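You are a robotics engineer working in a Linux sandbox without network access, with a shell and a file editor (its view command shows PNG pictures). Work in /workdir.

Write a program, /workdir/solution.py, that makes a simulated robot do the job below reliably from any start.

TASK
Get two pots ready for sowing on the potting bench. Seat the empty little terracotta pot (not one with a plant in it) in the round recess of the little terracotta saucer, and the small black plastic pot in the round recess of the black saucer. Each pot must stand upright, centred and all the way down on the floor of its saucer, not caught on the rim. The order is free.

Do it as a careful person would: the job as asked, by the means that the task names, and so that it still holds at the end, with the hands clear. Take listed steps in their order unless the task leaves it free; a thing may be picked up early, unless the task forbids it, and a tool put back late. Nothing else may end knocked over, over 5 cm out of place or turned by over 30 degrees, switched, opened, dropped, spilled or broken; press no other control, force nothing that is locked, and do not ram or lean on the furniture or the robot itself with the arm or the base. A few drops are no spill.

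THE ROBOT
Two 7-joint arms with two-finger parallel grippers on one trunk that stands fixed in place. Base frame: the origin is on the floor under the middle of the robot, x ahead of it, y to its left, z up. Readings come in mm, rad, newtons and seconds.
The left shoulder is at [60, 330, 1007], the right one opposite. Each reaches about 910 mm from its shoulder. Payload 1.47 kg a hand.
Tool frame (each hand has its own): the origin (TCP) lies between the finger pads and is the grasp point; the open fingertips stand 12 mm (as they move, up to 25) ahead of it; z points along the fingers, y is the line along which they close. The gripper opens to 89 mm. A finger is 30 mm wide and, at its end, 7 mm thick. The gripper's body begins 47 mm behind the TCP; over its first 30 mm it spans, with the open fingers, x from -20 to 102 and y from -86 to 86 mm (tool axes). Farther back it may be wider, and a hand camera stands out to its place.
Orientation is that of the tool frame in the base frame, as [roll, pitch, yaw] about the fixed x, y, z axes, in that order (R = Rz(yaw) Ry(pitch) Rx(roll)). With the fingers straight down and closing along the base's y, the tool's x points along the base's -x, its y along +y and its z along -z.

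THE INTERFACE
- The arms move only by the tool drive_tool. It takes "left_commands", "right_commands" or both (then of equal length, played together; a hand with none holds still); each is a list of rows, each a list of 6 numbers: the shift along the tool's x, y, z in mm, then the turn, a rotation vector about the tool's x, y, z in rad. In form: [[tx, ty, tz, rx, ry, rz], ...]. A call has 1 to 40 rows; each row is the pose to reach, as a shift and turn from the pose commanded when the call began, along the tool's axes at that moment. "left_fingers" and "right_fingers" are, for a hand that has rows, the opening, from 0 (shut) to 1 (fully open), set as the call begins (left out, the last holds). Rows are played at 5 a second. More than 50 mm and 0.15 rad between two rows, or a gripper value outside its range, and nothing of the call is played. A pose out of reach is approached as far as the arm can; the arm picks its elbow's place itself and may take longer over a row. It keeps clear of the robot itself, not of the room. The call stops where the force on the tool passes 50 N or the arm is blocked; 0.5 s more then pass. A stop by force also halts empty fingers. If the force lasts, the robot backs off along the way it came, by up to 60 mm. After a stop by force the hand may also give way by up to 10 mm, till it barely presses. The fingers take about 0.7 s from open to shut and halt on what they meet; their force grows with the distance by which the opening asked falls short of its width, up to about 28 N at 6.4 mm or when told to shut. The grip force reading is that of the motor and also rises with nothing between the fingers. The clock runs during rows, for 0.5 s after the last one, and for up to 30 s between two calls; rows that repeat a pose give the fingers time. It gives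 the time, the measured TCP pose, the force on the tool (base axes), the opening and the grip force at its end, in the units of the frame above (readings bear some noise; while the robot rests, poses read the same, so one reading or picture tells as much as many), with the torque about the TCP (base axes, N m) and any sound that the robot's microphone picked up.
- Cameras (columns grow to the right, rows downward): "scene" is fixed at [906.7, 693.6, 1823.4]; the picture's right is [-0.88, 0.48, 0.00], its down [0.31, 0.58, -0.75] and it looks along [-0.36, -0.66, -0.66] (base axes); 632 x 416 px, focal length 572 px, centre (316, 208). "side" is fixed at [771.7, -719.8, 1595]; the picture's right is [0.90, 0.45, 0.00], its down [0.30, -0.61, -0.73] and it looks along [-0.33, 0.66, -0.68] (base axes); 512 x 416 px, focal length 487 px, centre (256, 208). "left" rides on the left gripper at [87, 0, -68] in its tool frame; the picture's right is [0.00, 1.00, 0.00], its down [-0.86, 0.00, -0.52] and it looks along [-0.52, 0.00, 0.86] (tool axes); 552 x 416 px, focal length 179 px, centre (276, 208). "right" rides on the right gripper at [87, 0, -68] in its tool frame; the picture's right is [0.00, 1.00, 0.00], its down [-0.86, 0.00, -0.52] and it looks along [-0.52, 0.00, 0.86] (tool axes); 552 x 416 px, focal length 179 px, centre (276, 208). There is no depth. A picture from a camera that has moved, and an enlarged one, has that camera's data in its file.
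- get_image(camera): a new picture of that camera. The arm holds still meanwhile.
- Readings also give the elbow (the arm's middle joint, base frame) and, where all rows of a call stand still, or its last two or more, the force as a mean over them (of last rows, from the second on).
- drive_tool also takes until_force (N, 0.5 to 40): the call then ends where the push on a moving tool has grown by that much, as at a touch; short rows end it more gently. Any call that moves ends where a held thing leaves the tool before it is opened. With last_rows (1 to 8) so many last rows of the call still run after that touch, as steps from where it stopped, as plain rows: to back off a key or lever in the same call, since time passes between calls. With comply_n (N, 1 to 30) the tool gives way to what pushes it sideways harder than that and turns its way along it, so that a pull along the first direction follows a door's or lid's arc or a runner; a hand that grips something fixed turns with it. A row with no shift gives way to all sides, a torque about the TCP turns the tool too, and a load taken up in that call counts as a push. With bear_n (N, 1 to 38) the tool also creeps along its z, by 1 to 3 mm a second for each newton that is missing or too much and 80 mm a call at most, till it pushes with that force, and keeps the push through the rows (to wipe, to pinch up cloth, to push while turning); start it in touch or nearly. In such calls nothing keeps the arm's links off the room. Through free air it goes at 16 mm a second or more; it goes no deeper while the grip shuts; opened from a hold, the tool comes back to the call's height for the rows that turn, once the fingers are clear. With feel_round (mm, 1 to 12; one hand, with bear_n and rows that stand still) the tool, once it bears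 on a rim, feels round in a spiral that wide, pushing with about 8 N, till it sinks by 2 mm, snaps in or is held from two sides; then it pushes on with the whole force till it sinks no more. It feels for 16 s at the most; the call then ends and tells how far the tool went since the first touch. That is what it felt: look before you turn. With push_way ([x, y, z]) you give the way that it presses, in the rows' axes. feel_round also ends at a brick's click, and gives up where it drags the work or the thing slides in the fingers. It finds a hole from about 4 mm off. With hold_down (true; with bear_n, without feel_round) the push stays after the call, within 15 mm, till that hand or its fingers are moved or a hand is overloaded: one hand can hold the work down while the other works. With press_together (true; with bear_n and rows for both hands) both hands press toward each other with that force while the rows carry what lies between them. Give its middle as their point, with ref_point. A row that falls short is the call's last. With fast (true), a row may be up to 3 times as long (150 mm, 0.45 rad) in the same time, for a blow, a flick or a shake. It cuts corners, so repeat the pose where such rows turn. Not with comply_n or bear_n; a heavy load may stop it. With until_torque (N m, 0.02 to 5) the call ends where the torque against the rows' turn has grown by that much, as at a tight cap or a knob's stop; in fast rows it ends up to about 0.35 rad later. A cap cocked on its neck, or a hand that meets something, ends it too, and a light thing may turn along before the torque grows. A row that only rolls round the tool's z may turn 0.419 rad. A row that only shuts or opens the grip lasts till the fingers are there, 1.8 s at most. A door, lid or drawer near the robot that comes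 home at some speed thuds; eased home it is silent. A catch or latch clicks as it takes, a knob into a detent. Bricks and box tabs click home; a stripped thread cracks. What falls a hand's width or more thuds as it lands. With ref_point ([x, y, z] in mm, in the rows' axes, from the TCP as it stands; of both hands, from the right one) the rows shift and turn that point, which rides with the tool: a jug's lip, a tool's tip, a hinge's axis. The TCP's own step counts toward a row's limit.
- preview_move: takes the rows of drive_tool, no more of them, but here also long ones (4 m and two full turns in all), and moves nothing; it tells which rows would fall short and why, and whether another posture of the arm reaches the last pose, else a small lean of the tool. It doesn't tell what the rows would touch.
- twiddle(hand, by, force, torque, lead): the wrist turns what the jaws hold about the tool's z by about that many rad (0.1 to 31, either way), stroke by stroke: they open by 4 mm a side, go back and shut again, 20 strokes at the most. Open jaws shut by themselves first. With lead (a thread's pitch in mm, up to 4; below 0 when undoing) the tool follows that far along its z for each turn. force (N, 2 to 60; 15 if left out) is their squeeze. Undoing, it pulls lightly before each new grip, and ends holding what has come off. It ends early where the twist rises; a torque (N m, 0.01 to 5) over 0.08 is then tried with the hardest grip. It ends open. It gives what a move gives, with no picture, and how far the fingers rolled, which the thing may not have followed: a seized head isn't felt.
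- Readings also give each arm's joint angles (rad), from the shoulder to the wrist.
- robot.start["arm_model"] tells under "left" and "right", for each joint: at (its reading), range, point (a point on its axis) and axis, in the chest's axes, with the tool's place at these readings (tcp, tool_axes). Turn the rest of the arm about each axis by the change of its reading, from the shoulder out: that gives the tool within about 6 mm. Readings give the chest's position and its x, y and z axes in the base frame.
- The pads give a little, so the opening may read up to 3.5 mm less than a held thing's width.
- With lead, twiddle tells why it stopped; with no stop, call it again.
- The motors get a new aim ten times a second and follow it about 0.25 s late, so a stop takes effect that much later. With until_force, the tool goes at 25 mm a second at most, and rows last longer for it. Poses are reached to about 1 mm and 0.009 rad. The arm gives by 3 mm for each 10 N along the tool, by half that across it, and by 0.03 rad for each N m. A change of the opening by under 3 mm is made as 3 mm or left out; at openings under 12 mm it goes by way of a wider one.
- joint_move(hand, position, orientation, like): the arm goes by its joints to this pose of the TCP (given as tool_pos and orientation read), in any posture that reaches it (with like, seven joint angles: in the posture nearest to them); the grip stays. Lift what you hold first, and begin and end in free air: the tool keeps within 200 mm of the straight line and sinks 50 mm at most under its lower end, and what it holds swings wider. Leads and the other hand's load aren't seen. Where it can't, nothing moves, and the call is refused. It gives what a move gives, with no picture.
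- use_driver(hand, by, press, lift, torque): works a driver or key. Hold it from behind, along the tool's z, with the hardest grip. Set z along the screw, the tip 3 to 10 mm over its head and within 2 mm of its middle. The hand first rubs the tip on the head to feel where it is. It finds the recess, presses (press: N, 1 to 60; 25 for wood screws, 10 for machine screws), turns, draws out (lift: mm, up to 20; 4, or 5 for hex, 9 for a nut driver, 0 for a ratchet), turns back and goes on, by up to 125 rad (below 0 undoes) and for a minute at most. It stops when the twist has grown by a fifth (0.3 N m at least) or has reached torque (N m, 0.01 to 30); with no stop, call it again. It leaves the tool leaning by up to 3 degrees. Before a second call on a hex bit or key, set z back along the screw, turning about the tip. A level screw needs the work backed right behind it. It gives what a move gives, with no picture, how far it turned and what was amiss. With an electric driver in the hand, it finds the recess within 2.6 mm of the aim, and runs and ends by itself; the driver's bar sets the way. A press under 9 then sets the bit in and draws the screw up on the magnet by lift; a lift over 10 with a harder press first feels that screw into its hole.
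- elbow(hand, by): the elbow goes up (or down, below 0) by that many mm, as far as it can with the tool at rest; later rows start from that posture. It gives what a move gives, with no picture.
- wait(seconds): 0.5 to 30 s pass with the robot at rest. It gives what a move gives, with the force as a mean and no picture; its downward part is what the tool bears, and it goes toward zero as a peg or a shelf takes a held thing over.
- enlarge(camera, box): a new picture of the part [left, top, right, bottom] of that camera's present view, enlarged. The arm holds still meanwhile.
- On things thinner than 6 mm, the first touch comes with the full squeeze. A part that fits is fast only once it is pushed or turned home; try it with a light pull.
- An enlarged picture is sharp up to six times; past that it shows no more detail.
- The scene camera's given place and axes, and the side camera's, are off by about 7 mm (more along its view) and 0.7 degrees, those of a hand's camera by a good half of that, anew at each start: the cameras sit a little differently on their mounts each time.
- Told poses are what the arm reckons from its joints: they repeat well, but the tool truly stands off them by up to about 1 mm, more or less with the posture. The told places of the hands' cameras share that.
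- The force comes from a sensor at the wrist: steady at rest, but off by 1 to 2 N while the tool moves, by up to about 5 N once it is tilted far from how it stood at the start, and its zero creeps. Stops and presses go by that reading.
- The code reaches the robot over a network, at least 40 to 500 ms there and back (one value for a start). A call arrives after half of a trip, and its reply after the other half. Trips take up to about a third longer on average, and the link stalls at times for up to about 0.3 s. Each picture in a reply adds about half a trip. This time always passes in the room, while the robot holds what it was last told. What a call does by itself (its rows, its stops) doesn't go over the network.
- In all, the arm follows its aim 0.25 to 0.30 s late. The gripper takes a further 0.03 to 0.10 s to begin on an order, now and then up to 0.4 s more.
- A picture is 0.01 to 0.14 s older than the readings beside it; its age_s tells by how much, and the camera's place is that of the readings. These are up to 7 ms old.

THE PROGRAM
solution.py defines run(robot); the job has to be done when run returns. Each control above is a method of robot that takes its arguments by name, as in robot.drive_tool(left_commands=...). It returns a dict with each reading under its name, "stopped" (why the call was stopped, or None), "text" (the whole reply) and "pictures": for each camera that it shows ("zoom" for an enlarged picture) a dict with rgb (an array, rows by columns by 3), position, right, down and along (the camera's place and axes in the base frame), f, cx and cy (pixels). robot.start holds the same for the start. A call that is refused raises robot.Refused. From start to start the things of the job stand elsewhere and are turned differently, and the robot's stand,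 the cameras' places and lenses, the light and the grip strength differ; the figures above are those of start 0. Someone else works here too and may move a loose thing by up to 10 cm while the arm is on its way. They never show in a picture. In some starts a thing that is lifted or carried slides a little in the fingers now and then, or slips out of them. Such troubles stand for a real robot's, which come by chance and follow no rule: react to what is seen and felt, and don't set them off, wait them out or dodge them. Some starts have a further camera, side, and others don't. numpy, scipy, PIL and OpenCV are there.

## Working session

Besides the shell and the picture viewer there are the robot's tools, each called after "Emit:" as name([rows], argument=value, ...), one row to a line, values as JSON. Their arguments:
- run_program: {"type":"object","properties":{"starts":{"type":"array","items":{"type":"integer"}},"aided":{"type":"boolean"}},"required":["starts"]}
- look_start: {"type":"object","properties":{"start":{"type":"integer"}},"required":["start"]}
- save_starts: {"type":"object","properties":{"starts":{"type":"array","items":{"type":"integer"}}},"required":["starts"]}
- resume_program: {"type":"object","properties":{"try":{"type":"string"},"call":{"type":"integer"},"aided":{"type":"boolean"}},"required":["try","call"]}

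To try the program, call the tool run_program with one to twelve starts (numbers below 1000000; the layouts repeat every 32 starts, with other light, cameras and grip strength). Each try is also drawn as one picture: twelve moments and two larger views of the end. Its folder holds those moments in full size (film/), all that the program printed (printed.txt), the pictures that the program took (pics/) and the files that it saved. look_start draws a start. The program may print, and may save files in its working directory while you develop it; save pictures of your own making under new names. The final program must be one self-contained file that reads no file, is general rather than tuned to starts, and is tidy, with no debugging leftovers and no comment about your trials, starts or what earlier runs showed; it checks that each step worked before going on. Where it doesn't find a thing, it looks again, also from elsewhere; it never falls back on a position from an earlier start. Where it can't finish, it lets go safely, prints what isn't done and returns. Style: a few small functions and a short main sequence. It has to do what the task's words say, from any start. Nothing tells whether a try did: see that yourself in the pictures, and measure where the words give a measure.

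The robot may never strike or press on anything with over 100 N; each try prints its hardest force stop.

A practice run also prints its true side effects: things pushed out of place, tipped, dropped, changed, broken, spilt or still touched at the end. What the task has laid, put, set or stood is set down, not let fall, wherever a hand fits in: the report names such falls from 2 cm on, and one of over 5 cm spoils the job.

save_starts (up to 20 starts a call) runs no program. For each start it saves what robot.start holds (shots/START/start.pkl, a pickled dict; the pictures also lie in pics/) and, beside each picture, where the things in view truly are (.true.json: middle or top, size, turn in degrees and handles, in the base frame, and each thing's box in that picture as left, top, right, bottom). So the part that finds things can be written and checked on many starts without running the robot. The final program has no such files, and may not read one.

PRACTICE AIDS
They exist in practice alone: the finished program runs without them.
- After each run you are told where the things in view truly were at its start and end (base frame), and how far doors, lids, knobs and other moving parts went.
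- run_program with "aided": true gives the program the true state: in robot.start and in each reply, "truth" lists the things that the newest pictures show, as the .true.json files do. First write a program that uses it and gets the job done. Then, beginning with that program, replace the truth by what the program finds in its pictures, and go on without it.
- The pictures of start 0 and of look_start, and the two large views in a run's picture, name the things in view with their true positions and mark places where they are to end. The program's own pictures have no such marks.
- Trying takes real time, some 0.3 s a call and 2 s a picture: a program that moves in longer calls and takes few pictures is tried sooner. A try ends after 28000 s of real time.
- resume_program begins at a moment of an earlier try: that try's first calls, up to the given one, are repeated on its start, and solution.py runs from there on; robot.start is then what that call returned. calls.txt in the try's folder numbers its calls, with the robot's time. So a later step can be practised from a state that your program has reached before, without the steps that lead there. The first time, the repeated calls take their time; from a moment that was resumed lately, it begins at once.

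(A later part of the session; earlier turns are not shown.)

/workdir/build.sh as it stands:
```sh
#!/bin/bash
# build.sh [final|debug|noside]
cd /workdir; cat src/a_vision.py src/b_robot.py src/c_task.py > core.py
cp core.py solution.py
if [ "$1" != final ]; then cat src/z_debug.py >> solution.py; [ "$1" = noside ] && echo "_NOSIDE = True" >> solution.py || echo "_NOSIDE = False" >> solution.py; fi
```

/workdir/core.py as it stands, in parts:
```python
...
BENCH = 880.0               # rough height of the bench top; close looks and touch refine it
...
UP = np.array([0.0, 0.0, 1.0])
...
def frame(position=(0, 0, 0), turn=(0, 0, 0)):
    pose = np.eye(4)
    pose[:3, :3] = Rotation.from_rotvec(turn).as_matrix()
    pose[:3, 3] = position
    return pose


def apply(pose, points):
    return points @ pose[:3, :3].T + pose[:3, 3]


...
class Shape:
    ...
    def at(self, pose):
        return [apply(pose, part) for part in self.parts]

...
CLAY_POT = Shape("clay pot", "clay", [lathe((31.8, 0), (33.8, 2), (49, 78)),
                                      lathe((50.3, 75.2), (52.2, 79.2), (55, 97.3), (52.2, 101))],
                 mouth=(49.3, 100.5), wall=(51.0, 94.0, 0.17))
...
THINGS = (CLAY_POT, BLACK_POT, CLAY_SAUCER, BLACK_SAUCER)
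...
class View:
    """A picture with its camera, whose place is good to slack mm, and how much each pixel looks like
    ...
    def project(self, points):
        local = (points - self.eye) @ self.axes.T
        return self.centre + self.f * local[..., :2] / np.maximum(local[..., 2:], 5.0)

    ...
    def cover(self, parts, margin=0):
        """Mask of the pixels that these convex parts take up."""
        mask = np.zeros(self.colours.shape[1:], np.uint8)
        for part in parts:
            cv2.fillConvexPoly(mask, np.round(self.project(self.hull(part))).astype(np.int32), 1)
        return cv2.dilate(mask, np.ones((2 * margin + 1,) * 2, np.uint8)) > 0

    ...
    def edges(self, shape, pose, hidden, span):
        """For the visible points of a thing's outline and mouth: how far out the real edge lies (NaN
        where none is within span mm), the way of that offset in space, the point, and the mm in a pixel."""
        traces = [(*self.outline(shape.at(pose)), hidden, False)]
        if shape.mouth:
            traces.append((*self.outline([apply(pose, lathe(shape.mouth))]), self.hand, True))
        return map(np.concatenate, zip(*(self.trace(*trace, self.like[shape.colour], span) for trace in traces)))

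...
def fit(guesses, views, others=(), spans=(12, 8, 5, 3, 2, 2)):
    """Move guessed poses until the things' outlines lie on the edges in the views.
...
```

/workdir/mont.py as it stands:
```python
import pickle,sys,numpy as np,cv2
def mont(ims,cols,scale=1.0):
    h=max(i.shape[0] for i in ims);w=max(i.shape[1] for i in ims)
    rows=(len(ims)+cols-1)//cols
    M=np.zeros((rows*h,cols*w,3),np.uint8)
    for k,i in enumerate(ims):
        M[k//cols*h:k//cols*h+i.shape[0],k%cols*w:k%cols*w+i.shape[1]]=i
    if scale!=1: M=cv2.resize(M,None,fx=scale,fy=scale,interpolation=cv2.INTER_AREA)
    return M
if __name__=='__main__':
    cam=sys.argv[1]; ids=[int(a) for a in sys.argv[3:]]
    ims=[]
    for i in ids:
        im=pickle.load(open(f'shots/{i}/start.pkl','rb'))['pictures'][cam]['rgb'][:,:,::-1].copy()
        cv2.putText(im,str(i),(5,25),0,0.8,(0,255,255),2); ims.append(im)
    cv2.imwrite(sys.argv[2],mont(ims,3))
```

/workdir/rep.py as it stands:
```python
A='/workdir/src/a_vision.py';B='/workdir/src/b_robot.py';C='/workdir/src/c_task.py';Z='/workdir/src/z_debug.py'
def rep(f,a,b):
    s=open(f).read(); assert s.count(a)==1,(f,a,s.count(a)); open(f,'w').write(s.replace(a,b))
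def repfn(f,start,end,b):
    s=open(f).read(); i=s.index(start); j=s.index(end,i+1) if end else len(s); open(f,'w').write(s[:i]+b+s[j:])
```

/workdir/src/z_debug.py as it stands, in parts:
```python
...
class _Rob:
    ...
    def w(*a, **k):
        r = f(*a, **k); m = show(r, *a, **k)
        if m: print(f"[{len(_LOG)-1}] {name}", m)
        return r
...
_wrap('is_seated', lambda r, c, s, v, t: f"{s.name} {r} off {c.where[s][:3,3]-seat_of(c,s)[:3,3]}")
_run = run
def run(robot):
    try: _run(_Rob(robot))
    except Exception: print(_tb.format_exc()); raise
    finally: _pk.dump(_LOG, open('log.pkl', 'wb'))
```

```bash
cd /workdir && python - <<'E'
from rep import *
rep(Z,"_run = run",'''_MC = []; _vi = View.__init__; _me = measure
def _vinit(s, picture, shift=0.0, hand=(), slack=0.01):
    _vi(s, picture, shift, hand, slack); s.args = (picture, np.array(shift) + 0, list(hand), slack)
View.__init__ = _vinit
def measure(c, sl, v):
    _MC.append(dict(n=len(_LOG) - 1, slacks={s.name: x for s, x in sl.items()}, where={s.name: p.copy() for s, p in c.where.items()}, views=[x.args for x in v], truth=dict(_TR)))
    return _me(c, sl, v)
_run = run''')
rep(Z,"    finally: _pk.dump(_LOG, open('log.pkl', 'wb'))","    finally: _pk.dump(_LOG, open('log.pkl', 'wb')); _pk.dump(_MC, open('mc.pkl', 'wb'))")
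E
./build.sh debug; cat > replay.py <<'E'
import sys,os,pickle,io,contextlib
sys.path.insert(0,'/workdir'); import solution
class Fake:
    class Refused(Exception): pass
    def __init__(s,L): s.L=L; s.start=L[0][2]; s.i=0
    def __getattr__(s,n):
        def f(**k):
            s.i+=1; assert s.L[s.i][0]==n,(s.i,n,s.L[s.i][0]); return s.L[s.i][2]
        return f
L=pickle.load(open(sys.argv[1]+'/log.pkl','rb')); d=os.path.abspath('mc/'+os.path.basename(sys.argv[1])); os.makedirs(d,exist_ok=True); os.chdir(d)
solution.run(Fake(L)); os.remove('log.pkl')
E
for r in 008_start3 008_start4 008_start7 008_start8; do python replay.py runs/$r | tail -1; done
cat > mc.py <<'E'
from core import *
import core,pickle,glob,sys
from multiprocessing import Pool
np.set_printoptions(precision=1,suppress=True,linewidth=200)
N={s.name:s for s in THINGS}
def load():
    return [(f.split('/')[1],c) for f in sorted(glob.glob('mc/*/mc.pkl')+glob.glob('runs/*/mc.pkl')) for c in pickle.load(open(f,'rb'))]
def tool_of(pic):
    A=np.array([pic['right'],pic['down'],pic['along']]); M=np.array([[0,1,0],[-.857,0,-.515],[-.515,0,.857]]); return A.T@M
def setup(c,bias=(0,0,0),hs=1,keep=None):
    V=[]
    for k,(pic,shift,hand,slack) in enumerate(c['views']):
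        if slack==1: V.append(View(pic,shift+tool_of(pic)@bias,hand,hs))
        elif keep is None or keep(pic): V.append(View(pic,shift,hand,slack))
    G={N[n]:(c['where'][n].copy(),s) for n,s in c['slacks'].items()}
    oth=[p for n,w in c['where'].items() if N[n] not in G and (N[n].wall or N[n].colour==list(G)[0].colour) for p in N[n].at(w)]
    return G,V,oth
def err(c,s,p): return apply(p,UP*s.height/2)-c['truth'][s.name][0]
E
cat > t_mc.py <<'E'
from mc import *
C=load()
E=[]
for run,c in C:
    if len(c['views'])==1:
        G,V,oth=setup(c); s=list(G)[0]; p,q=fit(G,V,oth)[s]; e=err(c,s,p); R=tool_of(c['views'][0][0]); E.append(R.T@e); print(run,c['n'],s.name,e,R.T@e,'shift',R.T@c['views'][0][1])
print(np.mean(E,0),np.std(E,0))
E
python t_mc.py
```

```text
The black pot is seated in the black saucer.
The black pot is seated in the black saucer.
The black pot is seated in the black saucer.
The black pot is seated in the black saucer.
008_start3 8 clay pot [-1.3  0.7 -2.1] [ 1.4 -0.7  2. ] shift [-3.8  0.9 -2. ]
008_start3 42 clay pot [-1.   1.  -1.5] [ 1.  -1.3  1.3] shift [-4.3  1.2 -2.4]
008_start3 80 black pot [ 1.6  0.9 -1.1] [ 0.2 -1.6  1.4] shift [-3.8  1.7 -2.5]
008_start4 9 clay pot [ 1.3 -1.6 -2. ] [-2.   0.1  2.1] shift [-1.   1.9  2.6]
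008_start4 37 black pot [ 0.1  0.  -1.1] [-0.7 -0.1  0.9] shift [-0.9  1.9  2.4]
008_start7 13 clay pot [ 0.9 -0.9 -1.2] [-0.7  1.   1.3] shift [-2.5  0.5  4.1]
008_start7 36 clay pot [ 1.4 -0.6 -0.6] [0.7 0.7 1.3] shift [-11.3   0.5   5.3]
008_start7 64 black pot [-1.2 -0.6 -1.7] [0.3 1.5 1.5] shift [-11.3   0.5   5.2]
008_start8 9 clay pot [ 2.2  0.6 -1.1] [0.7 1.5 2. ] shift [ 0.7 -2.1 -3. ]
008_start8 37 black pot [1.2 0.8 0. ] [0.9 0.7 0.9] shift [ 0.5 -2.4 -3. ]
[0.2 0.2 1.5] [1.  1.  0.4]
```

```bash
cd /workdir && cat > t_mc.py <<'E'
from mc import *
C=[x for x in load() if len(x[1]['slacks'])==2]
def job(a):
    k,cfg=a; run,c=C[k]
    old=run<'009'
    G,V,oth=setup(c,(0,0,-1.5 if old else 0),cfg.get('hs',1),cfg.get('keep'))
    pot,sau=list(G); held=G[pot][1][2]>.01
    if cfg.get('sz'):
        G[sau][0][2,3]=BENCH; G[sau]=(G[sau][0],(10,cfg['sz'],.003))
        if not held: G[pot][0][2,3]=BENCH+sau.floor
    r=fit(G,V,oth); a,b=err(c,pot,r[pot][0]),err(c,sau,r[sau][0])
    return np.r_[a-b,held,r[pot][1],r[sau][1],pot is CLAY_POT]
def scene(p): return p['rgb'].shape[1]==632
def none(p): return False
if __name__=='__main__':
  with Pool(2) as P:
    for cfg in [{},{'sz':.3},{'sz':.3,'hs':2},{'sz':.3,'keep':scene},{'sz':.3,'keep':none}]:
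        R=np.array(P.map(job,[(k,cfg) for k in range(len(C))])); d=norm(R[:,:2],axis=1); h=R[:,3]>0; cl=R[:,6]>0
        print({k:getattr(v,'__name__',v) for k,v in cfg.items()},' '.join(f"{n} rms {np.sqrt(np.mean(d[m]**2)):.2f} max {d[m].max():.1f} z {R[m,2].mean():.1f}±{R[m,2].std():.1f} |" for n,m in(('heldC',h&cl),('heldB',h&~cl),('seatC',~h&cl),('seatB',~h&~cl))),np.nanmin(R[:,4:6],0).round(2).tolist())
        if len(sys.argv)>1 and cfg=={'sz':.3}:
            for (run,c),r in zip(C,R):
                if norm(r[:2])>1.6 or min(r[4:6])<.8: print('   ',run,c['n'],len(c['views']),r.round(2).tolist())
E
OMP_NUM_THREADS=1 python t_mc.py v
```

```text
{} heldC rms 1.67 max 4.4 z 0.9±3.5 | heldB rms 1.28 max 2.0 z 1.4±2.4 | seatC rms 0.67 max 1.0 z 0.7±0.2 | seatB rms 0.77 max 1.3 z 0.1±0.1 | [0.9, 0.88]
{'sz': 0.3} heldC rms 2.13 max 4.6 z -0.9±2.6 | heldB rms 1.15 max 2.0 z 0.0±0.8 | seatC rms 0.67 max 1.0 z 0.7±0.2 | seatB rms 0.71 max 1.3 z 0.1±0.1 | [0.91, 0.91]
    008_start3 22 3 [0.64, 4.34, -4.37, 1.0, 1.0, 0.98, 1.0]
    008_start3 26 3 [1.25, 4.46, -7.46, 1.0, 1.0, 0.91, 1.0]
    008_start8 51 3 [0.14, -2.04, -0.28, 1.0, 0.94, 1.0, 0.0]
{'sz': 0.3, 'hs': 2} heldC rms 2.06 max 4.5 z 0.0±3.5 | heldB rms 1.06 max 1.8 z 0.6±1.7 | seatC rms 0.67 max 1.0 z 0.7±0.2 | seatB rms 0.74 max 1.3 z 0.1±0.1 | [0.91, 0.87]
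{'sz': 0.3, 'keep': 'scene'} heldC rms 2.28 max 4.9 z -0.8±1.7 | heldB rms 1.19 max 2.1 z 0.6±0.9 | seatC rms 6.65 max 14.9 z 0.5±0.2 | seatB rms 1.87 max 5.0 z -0.0±0.1 | [0.85, 0.61]
{'sz': 0.3, 'keep': 'none'} heldC rms 2.03 max 3.4 z -1.3±0.5 | heldB rms 2.28 max 3.7 z -0.5±1.4 | seatC rms 2.29 max 5.3 z 0.5±0.1 | seatB rms 2.74 max 4.4 z -0.0±0.1 | [0.73, 0.63]
```

```bash
cd /workdir && cat >> mc.py <<'E'
from mont import mont
def draw(G,V,oth,r,size=520):
    """overlay; view drifts are refitted with the things fixed"""
    ims=[]
    for v in V:
        P={s:r[s][0] for s in G}; d=np.zeros(3)
        for span in (12,8,5,3,2,2):
            J=[];O=[]
            for s in G:
                near=oth+[p for o in G if o is not s for p in o.at(P[o])]
                off,way,pts,gr=v.edges(s,frame(d)@P[s],v.hand|v.cover([p+d for p in near],3),span); ok=~np.isnan(off); J.append(way[ok]);O.append(off[ok])
            J=np.concatenate(J);O=np.concatenate(O); w=1/(1+(O/max(span/4,.7))**2)**2
            d=d+np.linalg.solve(J.T*w@J+np.eye(3)/v.slack**2*2,J.T*w@O-d/v.slack**2*2)
        b=v.project(np.concatenate([p+d for s in G for p in s.at(P[s])])); b=np.clip(b,0,v.hand.shape[::-1]); c=(b.min(0)+b.max(0))/2; z=size/((b.max(0)-b.min(0)).max()+24)
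        M=np.array([[z,0,size/2-z*c[0]],[0,z,size/2-z*c[1]]]); rgb=v.rgb[:,:,::-1].copy(); rgb[v.hand,0]=np.minimum(rgb[v.hand,0].astype(int)+50,255); im=cv2.warpAffine(rgb,M,(size,size),flags=cv2.INTER_CUBIC)
        f=lambda x:tuple(np.round((M@np.r_[x,1])*8).astype(int))
        for s in G:
            near=oth+[p for o in G if o is not s for p in o.at(P[o])]
            off,way,pts,gr=v.edges(s,frame(d)@P[s],v.hand|v.cover([p+d for p in near],3),2)
            for p,pe,o,g in zip(v.project(pts),v.project(pts+np.nan_to_num(off)[:,None]*way),off,gr):
                if np.isnan(o): cv2.circle(im,f(p),10,(0,0,255),-1,16,3)
                else: cv2.circle(im,f(pe),10,(0,255,0) if abs(o)<2*np.hypot(.4,.6*g) else (255,0,0),-1,16,3)
        cv2.putText(im,str(d),(5,20),0,.6,(255,255,0),2); ims.append(im)
    return ims
_vi=View.__init__
def _v(s,p,*a,**k): _vi(s,p,*a,**k); s.rgb=p['rgb']
View.__init__=_v
E
cat > t_mc2.py <<'E'
from t_mc import *
for k,(run,c) in enumerate(C):
    r=job((k,{'sz':.3,'keep':scene}))
    if norm(r[:2])>2.5: print(run,c['n'],r.round(2).tolist())
ims=[]
for run,c in C:
    if (run,c['n']) in (('008_start3',26),('008_start3',22)):
        G,V,oth=setup(c,(0,0,-1.5)); pot,sau=list(G); G[sau][0][2,3]=BENCH; G[sau]=(G[sau][0],(10,.3,.003)); r=fit(G,V,oth); print([err(c,s,r[s][0]) for s in G]); ims+=draw(G,V,oth,r)
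cv2.imwrite('v/a.png',mont(ims,3))
E
python t_mc2.py
```

```text
008_start3 22 [0.49, 4.91, -3.94, 1.0, 1.0, 0.84, 1.0]
008_start3 26 [2.69, 3.22, -4.33, 1.0, 1.0, 0.63, 1.0]
008_start3 33 [-1.85, 12.41, 0.32, 0.0, 1.0, 0.61, 1.0]
008_start3 56 [-2.65, 1.59, 1.31, 1.0, 0.96, 0.7, 1.0]
008_start3 110 [1.22, 14.9, 0.32, 0.0, 1.0, 0.64, 1.0]
008_start4 68 [-5.26, 4.3, 0.47, 0.0, 0.99, 0.62, 1.0]
008_start4 81 [-6.5, 3.79, 0.43, 0.0, 0.99, 0.69, 1.0]
008_start4 83 [-2.56, 4.3, -0.03, 0.0, 0.85, 0.75, 0.0]
[array([-0.6,  2. , -4.2]), array([-1.3, -2.4,  0.2])]
[array([ 1.3,  1.1, -7.2]), array([ 0.1, -3.4,  0.3])]
```

View /workdir/v/a.png

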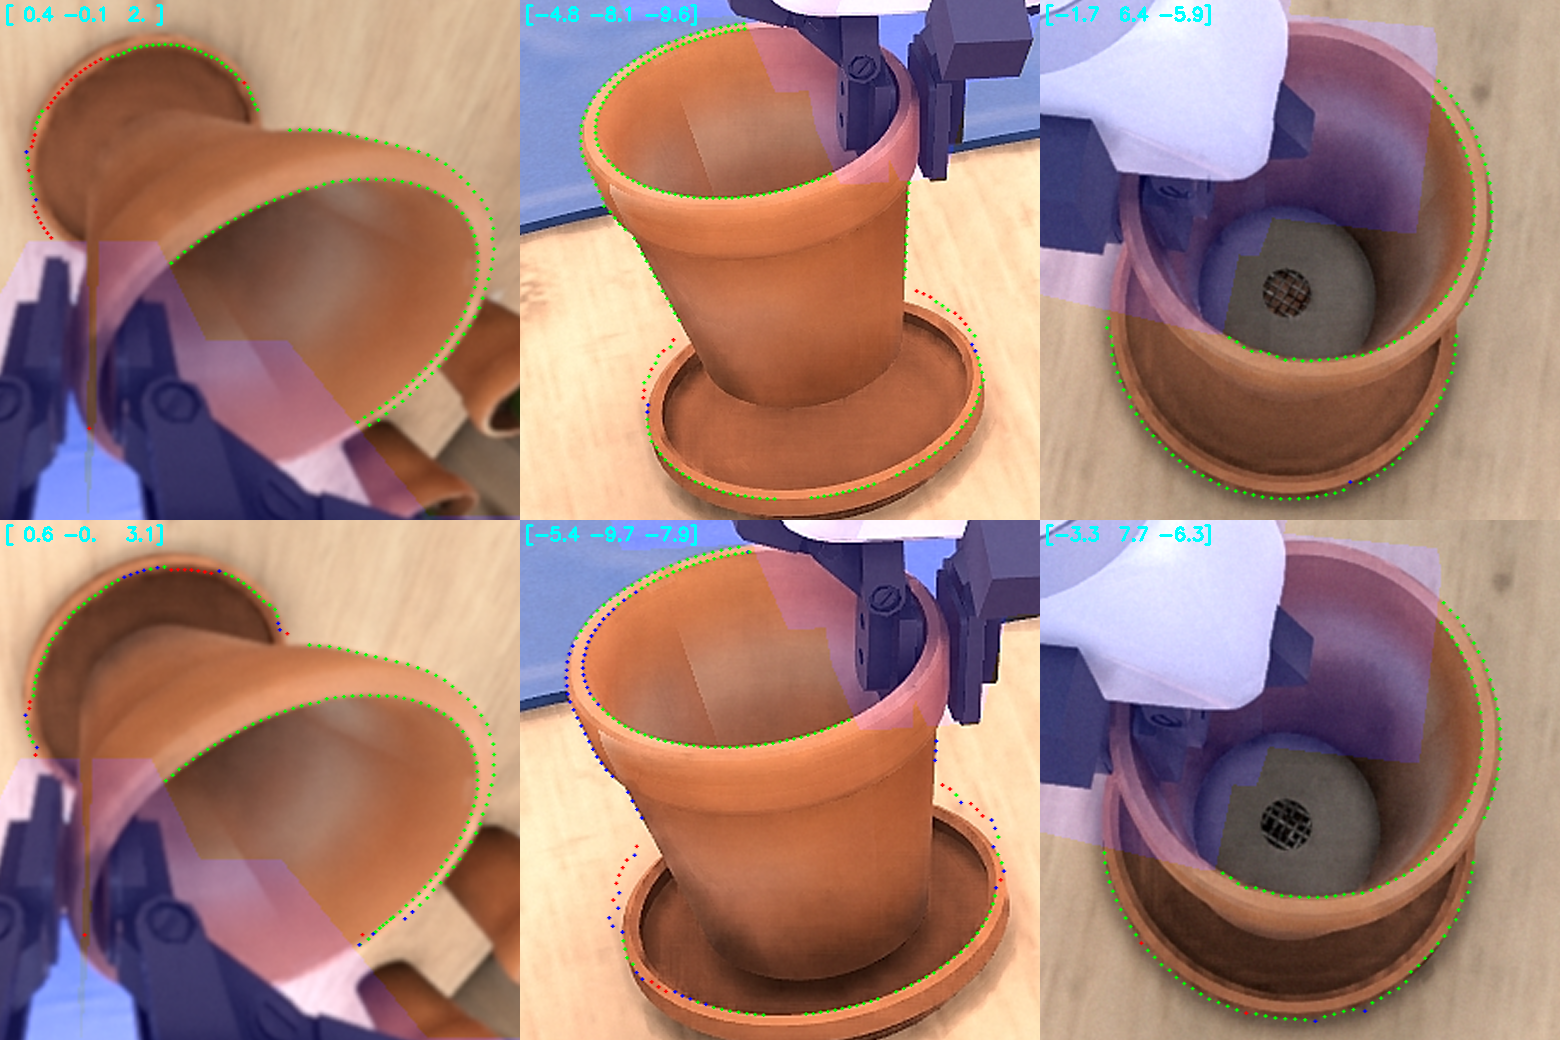

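```bash
cd /workdir && ls && cat src/a_vision.py
```

```text
build.sh
col.py
core.py
data.py
ds.py
mc
mc.py
mont.py
old
pics
pr.sh
rep.py
replay.py
runs
shape1.py
shots
show.py
solution.py
src
start0
summ.py
t1.py
t_fing.py
t_fp.py
t_mc.py
t_mc2.py
t_mount.py
t_plan.py
t_search.py
t_track.py
v
vis0.py
zs.py
zs2.py
zs3.py
"""Seat the empty clay pot and the black plastic pot in their saucers.

Things are found by matching their outlines in the pictures. A pot is pinched by its wall, carried
low over the bench, measured in the hand against its saucer and lowered until it touches.
Lengths are in mm, angles in rad, and poses are 4 x 4 matrices in the base frame.
"""
from contextlib import suppress
from dataclasses import dataclass
from itertools import chain, product

import cv2
import numpy as np
from numpy.linalg import inv, norm
from scipy import ndimage, sparse
from scipy.sparse.csgraph import dijkstra
from scipy.spatial.transform import Rotation

BENCH = 880.0               # rough height of the bench top; close looks and touch refine it
WORKSPACE = ((130, -900), (1050, 900))
CARRY = 36.0                # a carried pot's foot above the bench: just over the saucers' rims
CRUISE = BENCH + 260        # an empty hand travels this high where its reach allows
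HOVER = 70.0                # how far back from a pinch the hand stops to look
AJAR = 44.0                 # opening with which the fingers straddle a pot's wall
CENTRED = 2.5               # a seated pot is this near to its saucer's middle
UNSURE = 0.4                # the match that is granted to what a view cannot show
CONFIRMED = 0.65            # the share of a thing's outline that edges must confirm
STANDING = (10, 2, 0.003)   # how unsure a guessed pose is: level mm, height mm, tilt rad
LOOSE = (8, 8, 0.15)
ROUNDS = 10
UP = np.array([0.0, 0.0, 1.0])


class Setback(Exception):
    """A step did not work out; the job is taken up again from a fresh look."""


# ---------------------------------------------------------------- geometry

def frame(position=(0, 0, 0), turn=(0, 0, 0)):
    pose = np.eye(4)
    pose[:3, :3] = Rotation.from_rotvec(turn).as_matrix()
    pose[:3, 3] = position
    return pose


def apply(pose, points):
    return points @ pose[:3, :3].T + pose[:3, 3]


def turn_of(pose):
    return Rotation.from_matrix(pose[:3, :3]).as_rotvec()


def tilt_of(pose):
    return np.arccos(np.clip(pose[2, 2], -1, 1))


def apart(a, b):
    """Level distance between two poses."""
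    return norm(a[:2, 3] - b[:2, 3])


def ramp(value, zero, one):
    return np.clip((value - zero) / (one - zero), 0, 1)


def lathe(*profile):
    """Points of a convex round body, from (radius, height) pairs."""
    angle = np.linspace(0, 2 * np.pi, 96, endpoint=False)
    return np.concatenate([np.c_[r * np.cos(angle), r * np.sin(angle), np.full(96, z)] for r, z in profile])


def slab(*levels):
    """Corners of a convex block, from its (x range, y range, z) sections."""
    return np.array([(x, y, z) for xs, ys, z in levels for x in xs for y in ys], float)


@dataclass(eq=False)
class Shape:
    name: str
    colour: str
    parts: list             # convex point sets; the origin is the middle of the foot
    mouth: tuple = None     # radius and height of the rim's inner edge
    wall: tuple = None      # pots: radius and height of the pinch, and the slope of the wall
    floor: float = 0.0      # saucers: height of the floor of the recess

    def at(self, pose):
        return [apply(pose, part) for part in self.parts]

    @property
    def height(self):
        return max(part[:, 2].max() for part in self.parts)


CLAY_POT = Shape("clay pot", "clay", [lathe((31.8, 0), (33.8, 2), (49, 78)),
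                                      lathe((50.3, 75.2), (52.2, 79.2), (55, 97.3), (52.2, 101))],
                 mouth=(49.3, 100.5), wall=(51.0, 94.0, 0.17))
BLACK_POT = Shape("black pot", "black", [lathe((36.5, 0), (37.5, 1.7), (49, 88)),
                                         lathe((50.7, 83), (52, 94.5), (51.3, 96))],
                  mouth=(50.6, 96.0), wall=(49.5, 89.0, 0.13))
CLAY_SAUCER = Shape("clay saucer", "clay", [lathe((43, 0), (52, 12)), lathe((57.8, 12.6), (58.3, 19), (57.5, 20))],
                    floor=6.0)
BLACK_SAUCER = Shape("black saucer", "black", [lathe((52.7, 0), (56.8, 19.2), (56, 20))], floor=4.0)
JOBS = {CLAY_POT: CLAY_SAUCER, BLACK_POT: BLACK_SAUCER}
THINGS = (CLAY_POT, BLACK_POT, CLAY_SAUCER, BLACK_SAUCER)

OPEN = 88.8
FINGERTIPS = Shape("fingertips", "black", [slab(((-15, 15), (s * 44.4, s * 51.4), 12),
                                                ((-15, 15), (s * 44.4, s * 54.0), -20)) for s in (-1, 1)])
HAND_POINTS = np.r_[slab(((-15, 15), (-35, 35), 22), ((-15, 15), (-62, 62), -22), ((-20, 40, 102), (-75, 0, 75), -47))]


def hand_parts(opening):
    """Generous blocks round the fingers, their links and the gripper's body, in the tool frame."""
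    half, tip = opening / 2, 27 - 13 * (opening / OPEN) ** 2
    parts = [slab(((-20, 30), (-86, 86), -47), ((-20, 30), (-86, 86), -60))]
    for s in (-1, 1):
        parts.append(slab(((-17, 17), (s * (half - 2), s * (half + 10)), tip),
                          ((-17, 17), (s * (half - 2), s * (half + 18)), tip - 45)))
        parts.append(slab(((-19, 19), (s * (half - 2), s * (half + 32)), tip - 38),
                          ((-19, 19), (0, s * (half + 45)), -60)))
    return parts


# ---------------------------------------------------------------- seeing

def sample(image, pixels, outside=0.0):
    return ndimage.map_coordinates(image, [pixels[..., 1], pixels[..., 0]], order=1, cval=outside, output=float)


def wood_colour(rgb):
    """The bench's colour in a picture: the median of its brighter, mildly warm pixels."""
    pixels = rgb[::4, ::4].reshape(-1, 3)
    r, g, b = pixels.T
    warm = pixels[(r >= g) & (g > 1.04 * b) & (g > 0.72 * r) & (b > 0.6 * g)]
    warm = warm if len(warm) > 50 else pixels
    r, g, b = np.median(warm[warm[:, 1] >= np.percentile(warm[:, 1], 60)], axis=0)
    return np.array([max(r, 1.1 * g), g, b])    # red is the first to clip in a bright picture


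class View:
    """A picture with its camera, whose place is good to slack mm, and how much each pixel looks like
    clay, black plastic or bench. The parts in hand are the robot's own."""

    def __init__(self, picture, shift=0.0, hand=(), slack=0.01):
        self.eye, self.slack = picture["position"] + shift, slack
        self.axes = np.array([picture["right"], picture["down"], picture["along"]])
        self.f, self.centre = picture["f"], np.array([picture["cx"], picture["cy"]]) - 0.5
        rgb = ndimage.gaussian_filter(picture["rgb"].astype(np.float32), (0.6, 0.6, 0)) + 10
        r, g, b = self.colours = np.moveaxis(rgb / wood_colour(rgb), 2, 0)
        red, yellow, light = np.log(r / g), np.log(g / b), self.colours.max(axis=0)
        self.like = {"clay": ramp(red, 0.06, 0.15) * ramp(red, 0.8, 0.6) * ramp(yellow, -0.08, 0.0),
                     "black": ramp(light, 0.6, 0.48) * ramp(abs(red + 0.08), 0.25, 0.17)}
        self.hand = self.cover(hand, 3)
        self.bare = (g > 0.68) & (abs(red + 0.02) < 0.12) & (abs(yellow) < 0.12) & ~self.hand

    def project(self, points):
        local = (points - self.eye) @ self.axes.T
        return self.centre + self.f * local[..., :2] / np.maximum(local[..., 2:], 5.0)

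    def hull(self, part):
        return part[cv2.convexHull(self.project(part).astype(np.float32), returnPoints=False)[:, 0]]

    def cover(self, parts, margin=0):
        """Mask of the pixels that these convex parts take up."""
        mask = np.zeros(self.colours.shape[1:], np.uint8)
        for part in parts:
            cv2.fillConvexPoly(mask, np.round(self.project(self.hull(part))).astype(np.int32), 1)
        return cv2.dilate(mask, np.ones((2 * margin + 1,) * 2, np.uint8)) > 0

    def outline(self, parts, count=120):
        """Points on the outline of the parts' union, and its outward normals in the picture."""
        found = []
        for part in parts:
            ring = self.hull(part)
            ring = np.r_[ring, ring[:1]]
            side = np.diff(self.project(ring), axis=0)
            run = np.r_[0, np.cumsum(norm(side, axis=1))]
            at = (np.arange(count) + 0.5) / count * run[-1]
            points = np.stack([np.interp(at, run, ring[:, k]) for k in range(3)], axis=1)
            normal = side[np.searchsorted(run, at) - 1] @ [[0, -1], [1, 0]]
            free = sample(self.cover([p for p in parts if p is not part]), self.project(points)) < 0.5
            found.append(np.c_[points, normal / norm(normal, axis=1, keepdims=True)][free])
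        return np.hsplit(np.concatenate(found), [3])

    def edges(self, shape, pose, hidden, span):
        """For the visible points of a thing's outline and mouth: how far out the real edge lies (NaN
        where none is within span mm), the way of that offset in space, the point, and the mm in a pixel."""
        traces = [(*self.outline(shape.at(pose)), hidden, False)]
        if shape.mouth:
            traces.append((*self.outline([apply(pose, lathe(shape.mouth))]), self.hand, True))
        return map(np.concatenate, zip(*(self.trace(*trace, self.like[shape.colour], span) for trace in traces)))

    def trace(self, points, normal, hidden, is_mouth, like, span):
        shown = sample(hidden, self.project(points), 1.0) == 0
        points, normal = points[shown], normal[shown]
        slope = np.stack([((self.project(points + e) - self.project(points - e)) * normal).sum(1) / 2
                          for e in np.eye(3)], axis=1)
        scale = norm(slope, axis=1)
        window = np.maximum(span * scale, 2.0)[:, None]
        steps = np.arange(-window.max(initial=2) - 4, window.max(initial=2) + 4, 0.5)
        line = self.project(points)[:, None] + steps[:, None] * normal[:, None]
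        colours = np.array([sample(channel, line, np.nan) for channel in self.colours])
        rise = np.nan_to_num(2 * ndimage.gaussian_filter1d(colours, 1.5, order=1))
        inside, outside = (sample(like, line + k * normal[:, None]) for k in (-2.5, 2.5))
        if is_mouth:
            change, fitting = np.maximum(rise.sum(axis=0), 0) / 3 ** 0.5, np.maximum(inside, outside)
        else:
            change, fitting = norm(rise, axis=0), inside * (1.1 - outside)
        peak = (change >= np.roll(change, 1, axis=1)) & (change > np.roll(change, -1, axis=1)) & (change > 0.015)
        merit = peak * np.sqrt(change) * fitting * ramp(abs(steps) / window, 1.0, 0.4) * (sample(hidden, line, 1.0) == 0)
        rows, best = np.arange(len(points)), merit[:, 1:-1].argmax(axis=1) + 1
        a, b, c = (change[rows, best + k] for k in (-1, 0, 1))
        offset = steps[best] + 0.25 * (c - a) / np.maximum(2 * b - a - c, 1e-9)
        offset[merit[rows, best] < 0.02] = np.nan
        return offset / scale, slope / scale[:, None], points, 1 / scale


def fit(guesses, views, others=(), spans=(12, 8, 5, 3, 2, 2)):
    """Move guessed poses until the things' outlines lie on the edges in the views.

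    guesses holds a pose and its slack for each shape. Outline behind or before the other parts is left
    out. Returns for each shape its pose and the best share of its outline that a view confirms, which
    is NaN where no view shows enough of it.
    """
    slack = np.concatenate([np.repeat(s, (2, 1, 3)) for _, s in guesses.values()] + [[v.slack] * 3 for v in views])
    change = np.zeros(len(slack))
    columns = dict(zip([*guesses, *views], np.split(np.arange(len(slack)), np.cumsum(
        [6] * len(guesses) + [3] * len(views)))))
    poses = {shape: pose for shape, (pose, _) in guesses.items()}
    pivots = {shape: apply(pose, UP * shape.height * 0.8) for shape, pose in poses.items()}
    for span in spans:
        blocks = {}
        for view, shape in product(views, guesses):
            drift = frame(change[columns[view]])
            near = [*others, *(part for other in poses if other is not shape for part in other.at(poses[other]))]
            hidden = view.hand | view.cover([apply(drift, part) for part in near], 3)
            offset, way, points, grain = view.edges(shape, drift @ poses[shape], hidden, span)
            jacobian = np.zeros((len(offset), len(slack)))
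            jacobian[:, columns[view]] = way
            jacobian[:, columns[shape]] = np.c_[way, np.cross(points - apply(drift, pivots[shape]), way)]
            blocks[view, shape] = jacobian, np.nan_to_num(offset, nan=1e3) + jacobian @ change, np.hypot(0.4, 0.6 * grain)
        jacobian, target, noise = map(np.concatenate, zip(*blocks.values()))
        for width in (span, span / 2, span / 4, span / 8):
            weight = 0.25 / noise ** 2 / (1 + ((target - jacobian @ change) / np.maximum(noise, width)) ** 2) ** 2
            change = np.linalg.solve(jacobian.T * weight @ jacobian + np.diag(slack ** -2), jacobian.T * weight @ target)
        for shape, (guess, _) in guesses.items():
            shift, turn = np.split(change[columns[shape]], 2)
            poses[shape] = frame(pivots[shape] + shift, turn) @ frame(-pivots[shape]) @ guess
    shares = dict.fromkeys(guesses, np.nan)
    for (_, shape), (jacobian, target, noise) in blocks.items():
        if len(target) >= 30:
            shares[shape] = np.fmax(shares[shape], np.mean(abs(target - jacobian @ change) < 2 * noise))
    return {shape: (poses[shape], shares[shape]) for shape in guesses}


def matches(shape, spots, view, others):
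    """How well the shape, standing on each spot, fills its outline in the view: 1 is a match, 0 is none,
    and what the view cannot show counts as UNSURE."""
    body = np.concatenate([part[::6] for part in shape.parts])
    like, hidden = view.like[shape.colour], view.hand | view.cover(others)
    middle = view.project(spots + body.mean(axis=0))
    score = UNSURE * sample(hidden, middle, 1.0)
    likely = sample(ndimage.uniform_filter(like * ~view.hand, 15), middle) > 0.25
    angle = np.linspace(0, 2 * np.pi, 20, endpoint=False)
    for batch in np.array_split(np.flatnonzero(likely), likely.sum() // 2000 + 1):
        pixels = view.project(spots[batch, None] + body)
        corner = np.take_along_axis(pixels, (pixels @ [np.cos(angle), np.sin(angle)]).argmax(1)[..., None], 1)
        edge = np.concatenate([corner, (corner + np.roll(corner, 1, axis=1)) / 2], axis=1)
        ray = edge - edge.mean(axis=1, keepdims=True)
        inner, outer = edge - 0.12 * ray, edge + 0.12 * ray
        agree = sample(like, inner) * (1 - sample(like, outer)) * (0.7 + 0.3 * sample(view.bare, outer + 0.08 * ray))
        score[batch] = np.where(sample(hidden, outer, 1.0) + sample(hidden, edge, 1.0) > 0, UNSURE, agree).mean(1)
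    return score
```

```bash
cd /workdir && cat src/b_robot.py
```

```text
# ---------------------------------------------------------------- the robot

def glide(poses, step):
    """Rows along the poses, at most step mm apart, that start and end gently."""
    moves = [inv(a) @ b for a, b in zip(poses, poses[1:])]
    run = np.r_[0, np.cumsum([max(norm(m[:3, 3]) / step, norm(turn_of(m)) / 0.11, 1e-6) for m in moves])]
    count = int(run[-1]) + 3
    pace = np.minimum(np.minimum(np.arange(1, count + 1), np.arange(count, 0, -1)), 3)
    rows = []
    for at in np.cumsum(pace) / pace.sum() * run[-1]:
        k = min(np.searchsorted(run, at), len(moves)) - 1
        part = (at - run[k]) / (run[k + 1] - run[k])
        rows.append(poses[k] @ frame(part * moves[k][:3, 3], part * turn_of(moves[k])))
    return rows + rows[-1:]


def take_picture(robot, camera):
    return robot.get_image(camera=camera)["pictures"][camera]


class Arm:
    def __init__(self, robot, side):
        self.robot, self.side = robot, side
        start = robot.start
        model = start["arm_model"][side]
        joint, tool_axes = np.array(model["point"]), np.array(model["tool_axes"])
        wrist = tool_axes @ (joint[5] - model["tcp"])
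        self.shoulder = start["chest position"] + joint[1] @ start["chest axes"]
        self.length = norm(joint[3] - joint[1]) + norm(joint[5] - joint[3])
        self.wrist_back, self.wrist_aside = -wrist[2], norm(wrist[:2])
        self.roll_sign = np.sign(tool_axes[2] @ model["axis"][6])
        self.camera_errors = [(np.zeros(3), 1e-6)]
        self.held = np.eye(4)   # the pose of a held pot in the tool frame
        self.read(start)

    def read(self, readings):
        turn = Rotation.from_euler("xyz", readings[self.side + "_orientation"])
        self.pose = frame(readings[self.side + "_tool_pos"], turn.as_rotvec())
        self.opening = readings[self.side + "_opening"]
        self.elbow = np.array(readings[self.side + "_elbow"])
        self.last_joint = readings[self.side + "_joint angles"][6]

    def pointing(self, position, way, roll=0.0):
        """The tool pose with its fingers along way; at roll 0 its x points away from the shoulder."""
        z = way / norm(way)
        y = np.cross(z, position - self.shoulder)
        y /= norm(y)
        pose = frame(position)
        pose[:3, :3] = np.c_[np.cross(y, z), y, z]
        return pose @ frame(turn=roll * UP)

    def posture(self, pose):
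        """The shoulder-to-wrist distance and the wrist roll that a tool pose takes."""
        plain = self.pointing(pose[:3, 3], pose[:3, 2])
        wrist = apply(plain, np.array([-self.wrist_aside, 0, -self.wrist_back]))
        return norm(wrist - self.shoulder), np.arctan2(pose[:3, 0] @ plain[:3, 1], pose[:3, 0] @ plain[:3, 0])

    def roll(self):
        return np.unwrap([self.roll_sign * self.last_joint, self.posture(self.pose)[1]])[1]

    def body(self):
        """Blocks round the whole arm, for what it hides from the fixed cameras."""
        cube = slab(((-50, 50), (-50, 50), -50), ((-50, 50), (-50, 50), 50))
        joints = [self.shoulder, self.elbow, apply(self.pose, -self.wrist_back * UP), apply(self.pose, -100 * UP)]
        return [np.r_[a + cube, b + cube] for a, b in zip(joints, joints[1:])] + self.hand()

    def hand(self):
        return [apply(self.pose, part) for part in hand_parts(self.opening)]

    def play(self, poses, opening=None, **options):
        """Drive through the poses, one a row. Returns why the arm stopped early, or None."""
        if opening is not None:
            options[self.side + "_fingers"] = opening / OPEN
        for first in range(0, len(poses), 40):
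            moves = [inv(self.pose) @ pose for pose in poses[first:first + 40]]
            options[self.side + "_commands"] = [np.r_[m[:3, 3], turn_of(m)].round(4).tolist() for m in moves]
            reply = self.robot.drive_tool(**options)
            self.read(reply)
            if reply["stopped"]:
                return reply["stopped"]
        return None

    def move(self, *poses, step=35, **options):
        """Go through the poses, and check that the last one was reached."""
        stopped = self.play(glide([self.pose, *poses], step), **options)
        short = inv(self.pose) @ poses[-1]
        if stopped or norm(short[:3, 3]) > 6 or norm(turn_of(short)) > 0.06:
            raise Setback(f"the {self.side} arm did not get there: {stopped or 'out of reach'}")

    def set_fingers(self, opening):
        self.play([self.pose] * 4, opening)

    def holds(self):
        """Whether the fingers have halted on a pot's wall."""
        return 3 < self.opening < AJAR - 15

    def travel(self, goal):
        """Take the empty hand to a pose through the air, rolling the wrist within its range."""
        start, rolls = self.pose, (self.roll(), self.posture(goal)[1])
        arch = min(0.25 * apart(start, goal) + 25 * abs(rolls[1] - rolls[0]), 70)
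        poses = []
        for t in np.linspace(0, 1, 13)[1:]:
            mix = (1 - t) * start + t * goal
            pose = self.pointing(mix[:3, 3], mix[:3, 2], (1 - t) * rolls[0] + t * rolls[1])
            spare = np.clip(self.length - 25 - self.posture(pose)[0], 0, arch)
            lift = min(spare * np.sqrt(abs(np.sin(np.pi * t))), max(CRUISE - pose[2, 3], 0))
            poses.append(frame(lift * UP) @ pose)
        self.move(*poses, opening=OPEN)

    def park(self):
        """Draw the hand back to its own side, from where its camera overlooks the bench."""
        side = np.sign(self.shoulder[1])
        goal = self.pointing(self.shoulder + [250, 170 * side, 200], np.array([0.2, -0.2 * side, -1]), -1.6 * side)
        if norm(self.pose[:3, 3] - goal[:3, 3]) > 30:
            self.travel(goal)

    def view(self, picture):
        """The hand camera's picture, corrected for how the camera sits, which the open fingers show."""
        pose = self.pose
        if self.opening > OPEN - 1.5:
            knuckles = apply(pose, slab(((-30, -15), (-200, 200), 0), ((-30, -15), (-200, 200), -60)))
            seen, share = fit({FINGERTIPS: (pose, (6, 6, 1e-4))}, [View(picture)], [knuckles])[FINGERTIPS]
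            self.camera_errors.append(((inv(pose) @ seen)[:3, 3], np.nan_to_num(share) ** 12))
        errors, weights = zip(*self.camera_errors)
        return View(picture, -pose[:3, :3] @ np.average(errors, axis=0, weights=weights), self.hand(), slack=1)

    def look(self):
        return self.view(take_picture(self.robot, self.side))


class Cell:
    """The arms, the newest view of each camera, and where the things were last seen."""

    def __init__(self, robot):
        self.robot, pictures = robot, robot.start["pictures"]
        self.arms = [Arm(robot, "left"), Arm(robot, "right")]
        self.where = {}
        self.shifts = {camera: np.zeros(3) for camera in ("scene", "side") if camera in pictures}
        self.views = {camera: self.fixed_view(camera, pictures[camera]) for camera in self.shifts}
        self.views |= {arm.side: arm.view(pictures[arm.side]) for arm in self.arms}
        self.first_views = list(self.views.values())

    def fixed_view(self, camera, picture, slack=0.01):
        return View(picture, self.shifts[camera], [part for arm in self.arms for part in arm.body()], slack)

    def refresh(self, *arms):
        """New views from the fixed cameras and from these hands."""
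        self.views = {camera: self.fixed_view(camera, take_picture(self.robot, camera)) for camera in self.shifts}
        self.views |= {arm.side: arm.look() for arm in arms}

    def align(self, seen, camera):
        """Correct the fixed cameras' places by one thing's poses as seen by them and by this camera."""
        for fixed in self.shifts.keys() & seen.keys():
            error = seen[camera][:3, 3] - seen[fixed][:3, 3]
            self.shifts[fixed] += error
            self.views[fixed].eye += error

    def close_ups(self, pot):
        """Enlarged views of a pot from the fixed cameras that have it in their picture."""
        middle, views = apply(self.where[pot], 40 * UP), []
        for camera in self.shifts:
            view = self.views[camera]
            pixel, size = view.project(middle), view.hand.shape[::-1]
            half = 125 * view.f / norm(middle - view.eye)
            if np.all((pixel > 0) & (pixel < size)):
                box = np.clip([pixel - half, pixel + half], 0, size).astype(int).ravel().tolist()
                picture = self.robot.enlarge(camera=camera, box=box)["pictures"]["zoom"]
                views.append(self.fixed_view(camera, picture, slack=6))
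        return views

    def others(self, *shapes):
        """The parts of the other things that may hide these or blend with them."""
        return [part for other, pose in self.where.items() for part in other.at(pose)
                if other not in shapes and (other.wall or other.colour == shapes[0].colour)]

    def is_clear(self, points):
        """Whether some view shows bare bench through each of the points."""
        return np.any([sample(view.bare, view.project(points)) > 0.5
                       for view in (*self.first_views, *self.views.values())], axis=0)
```

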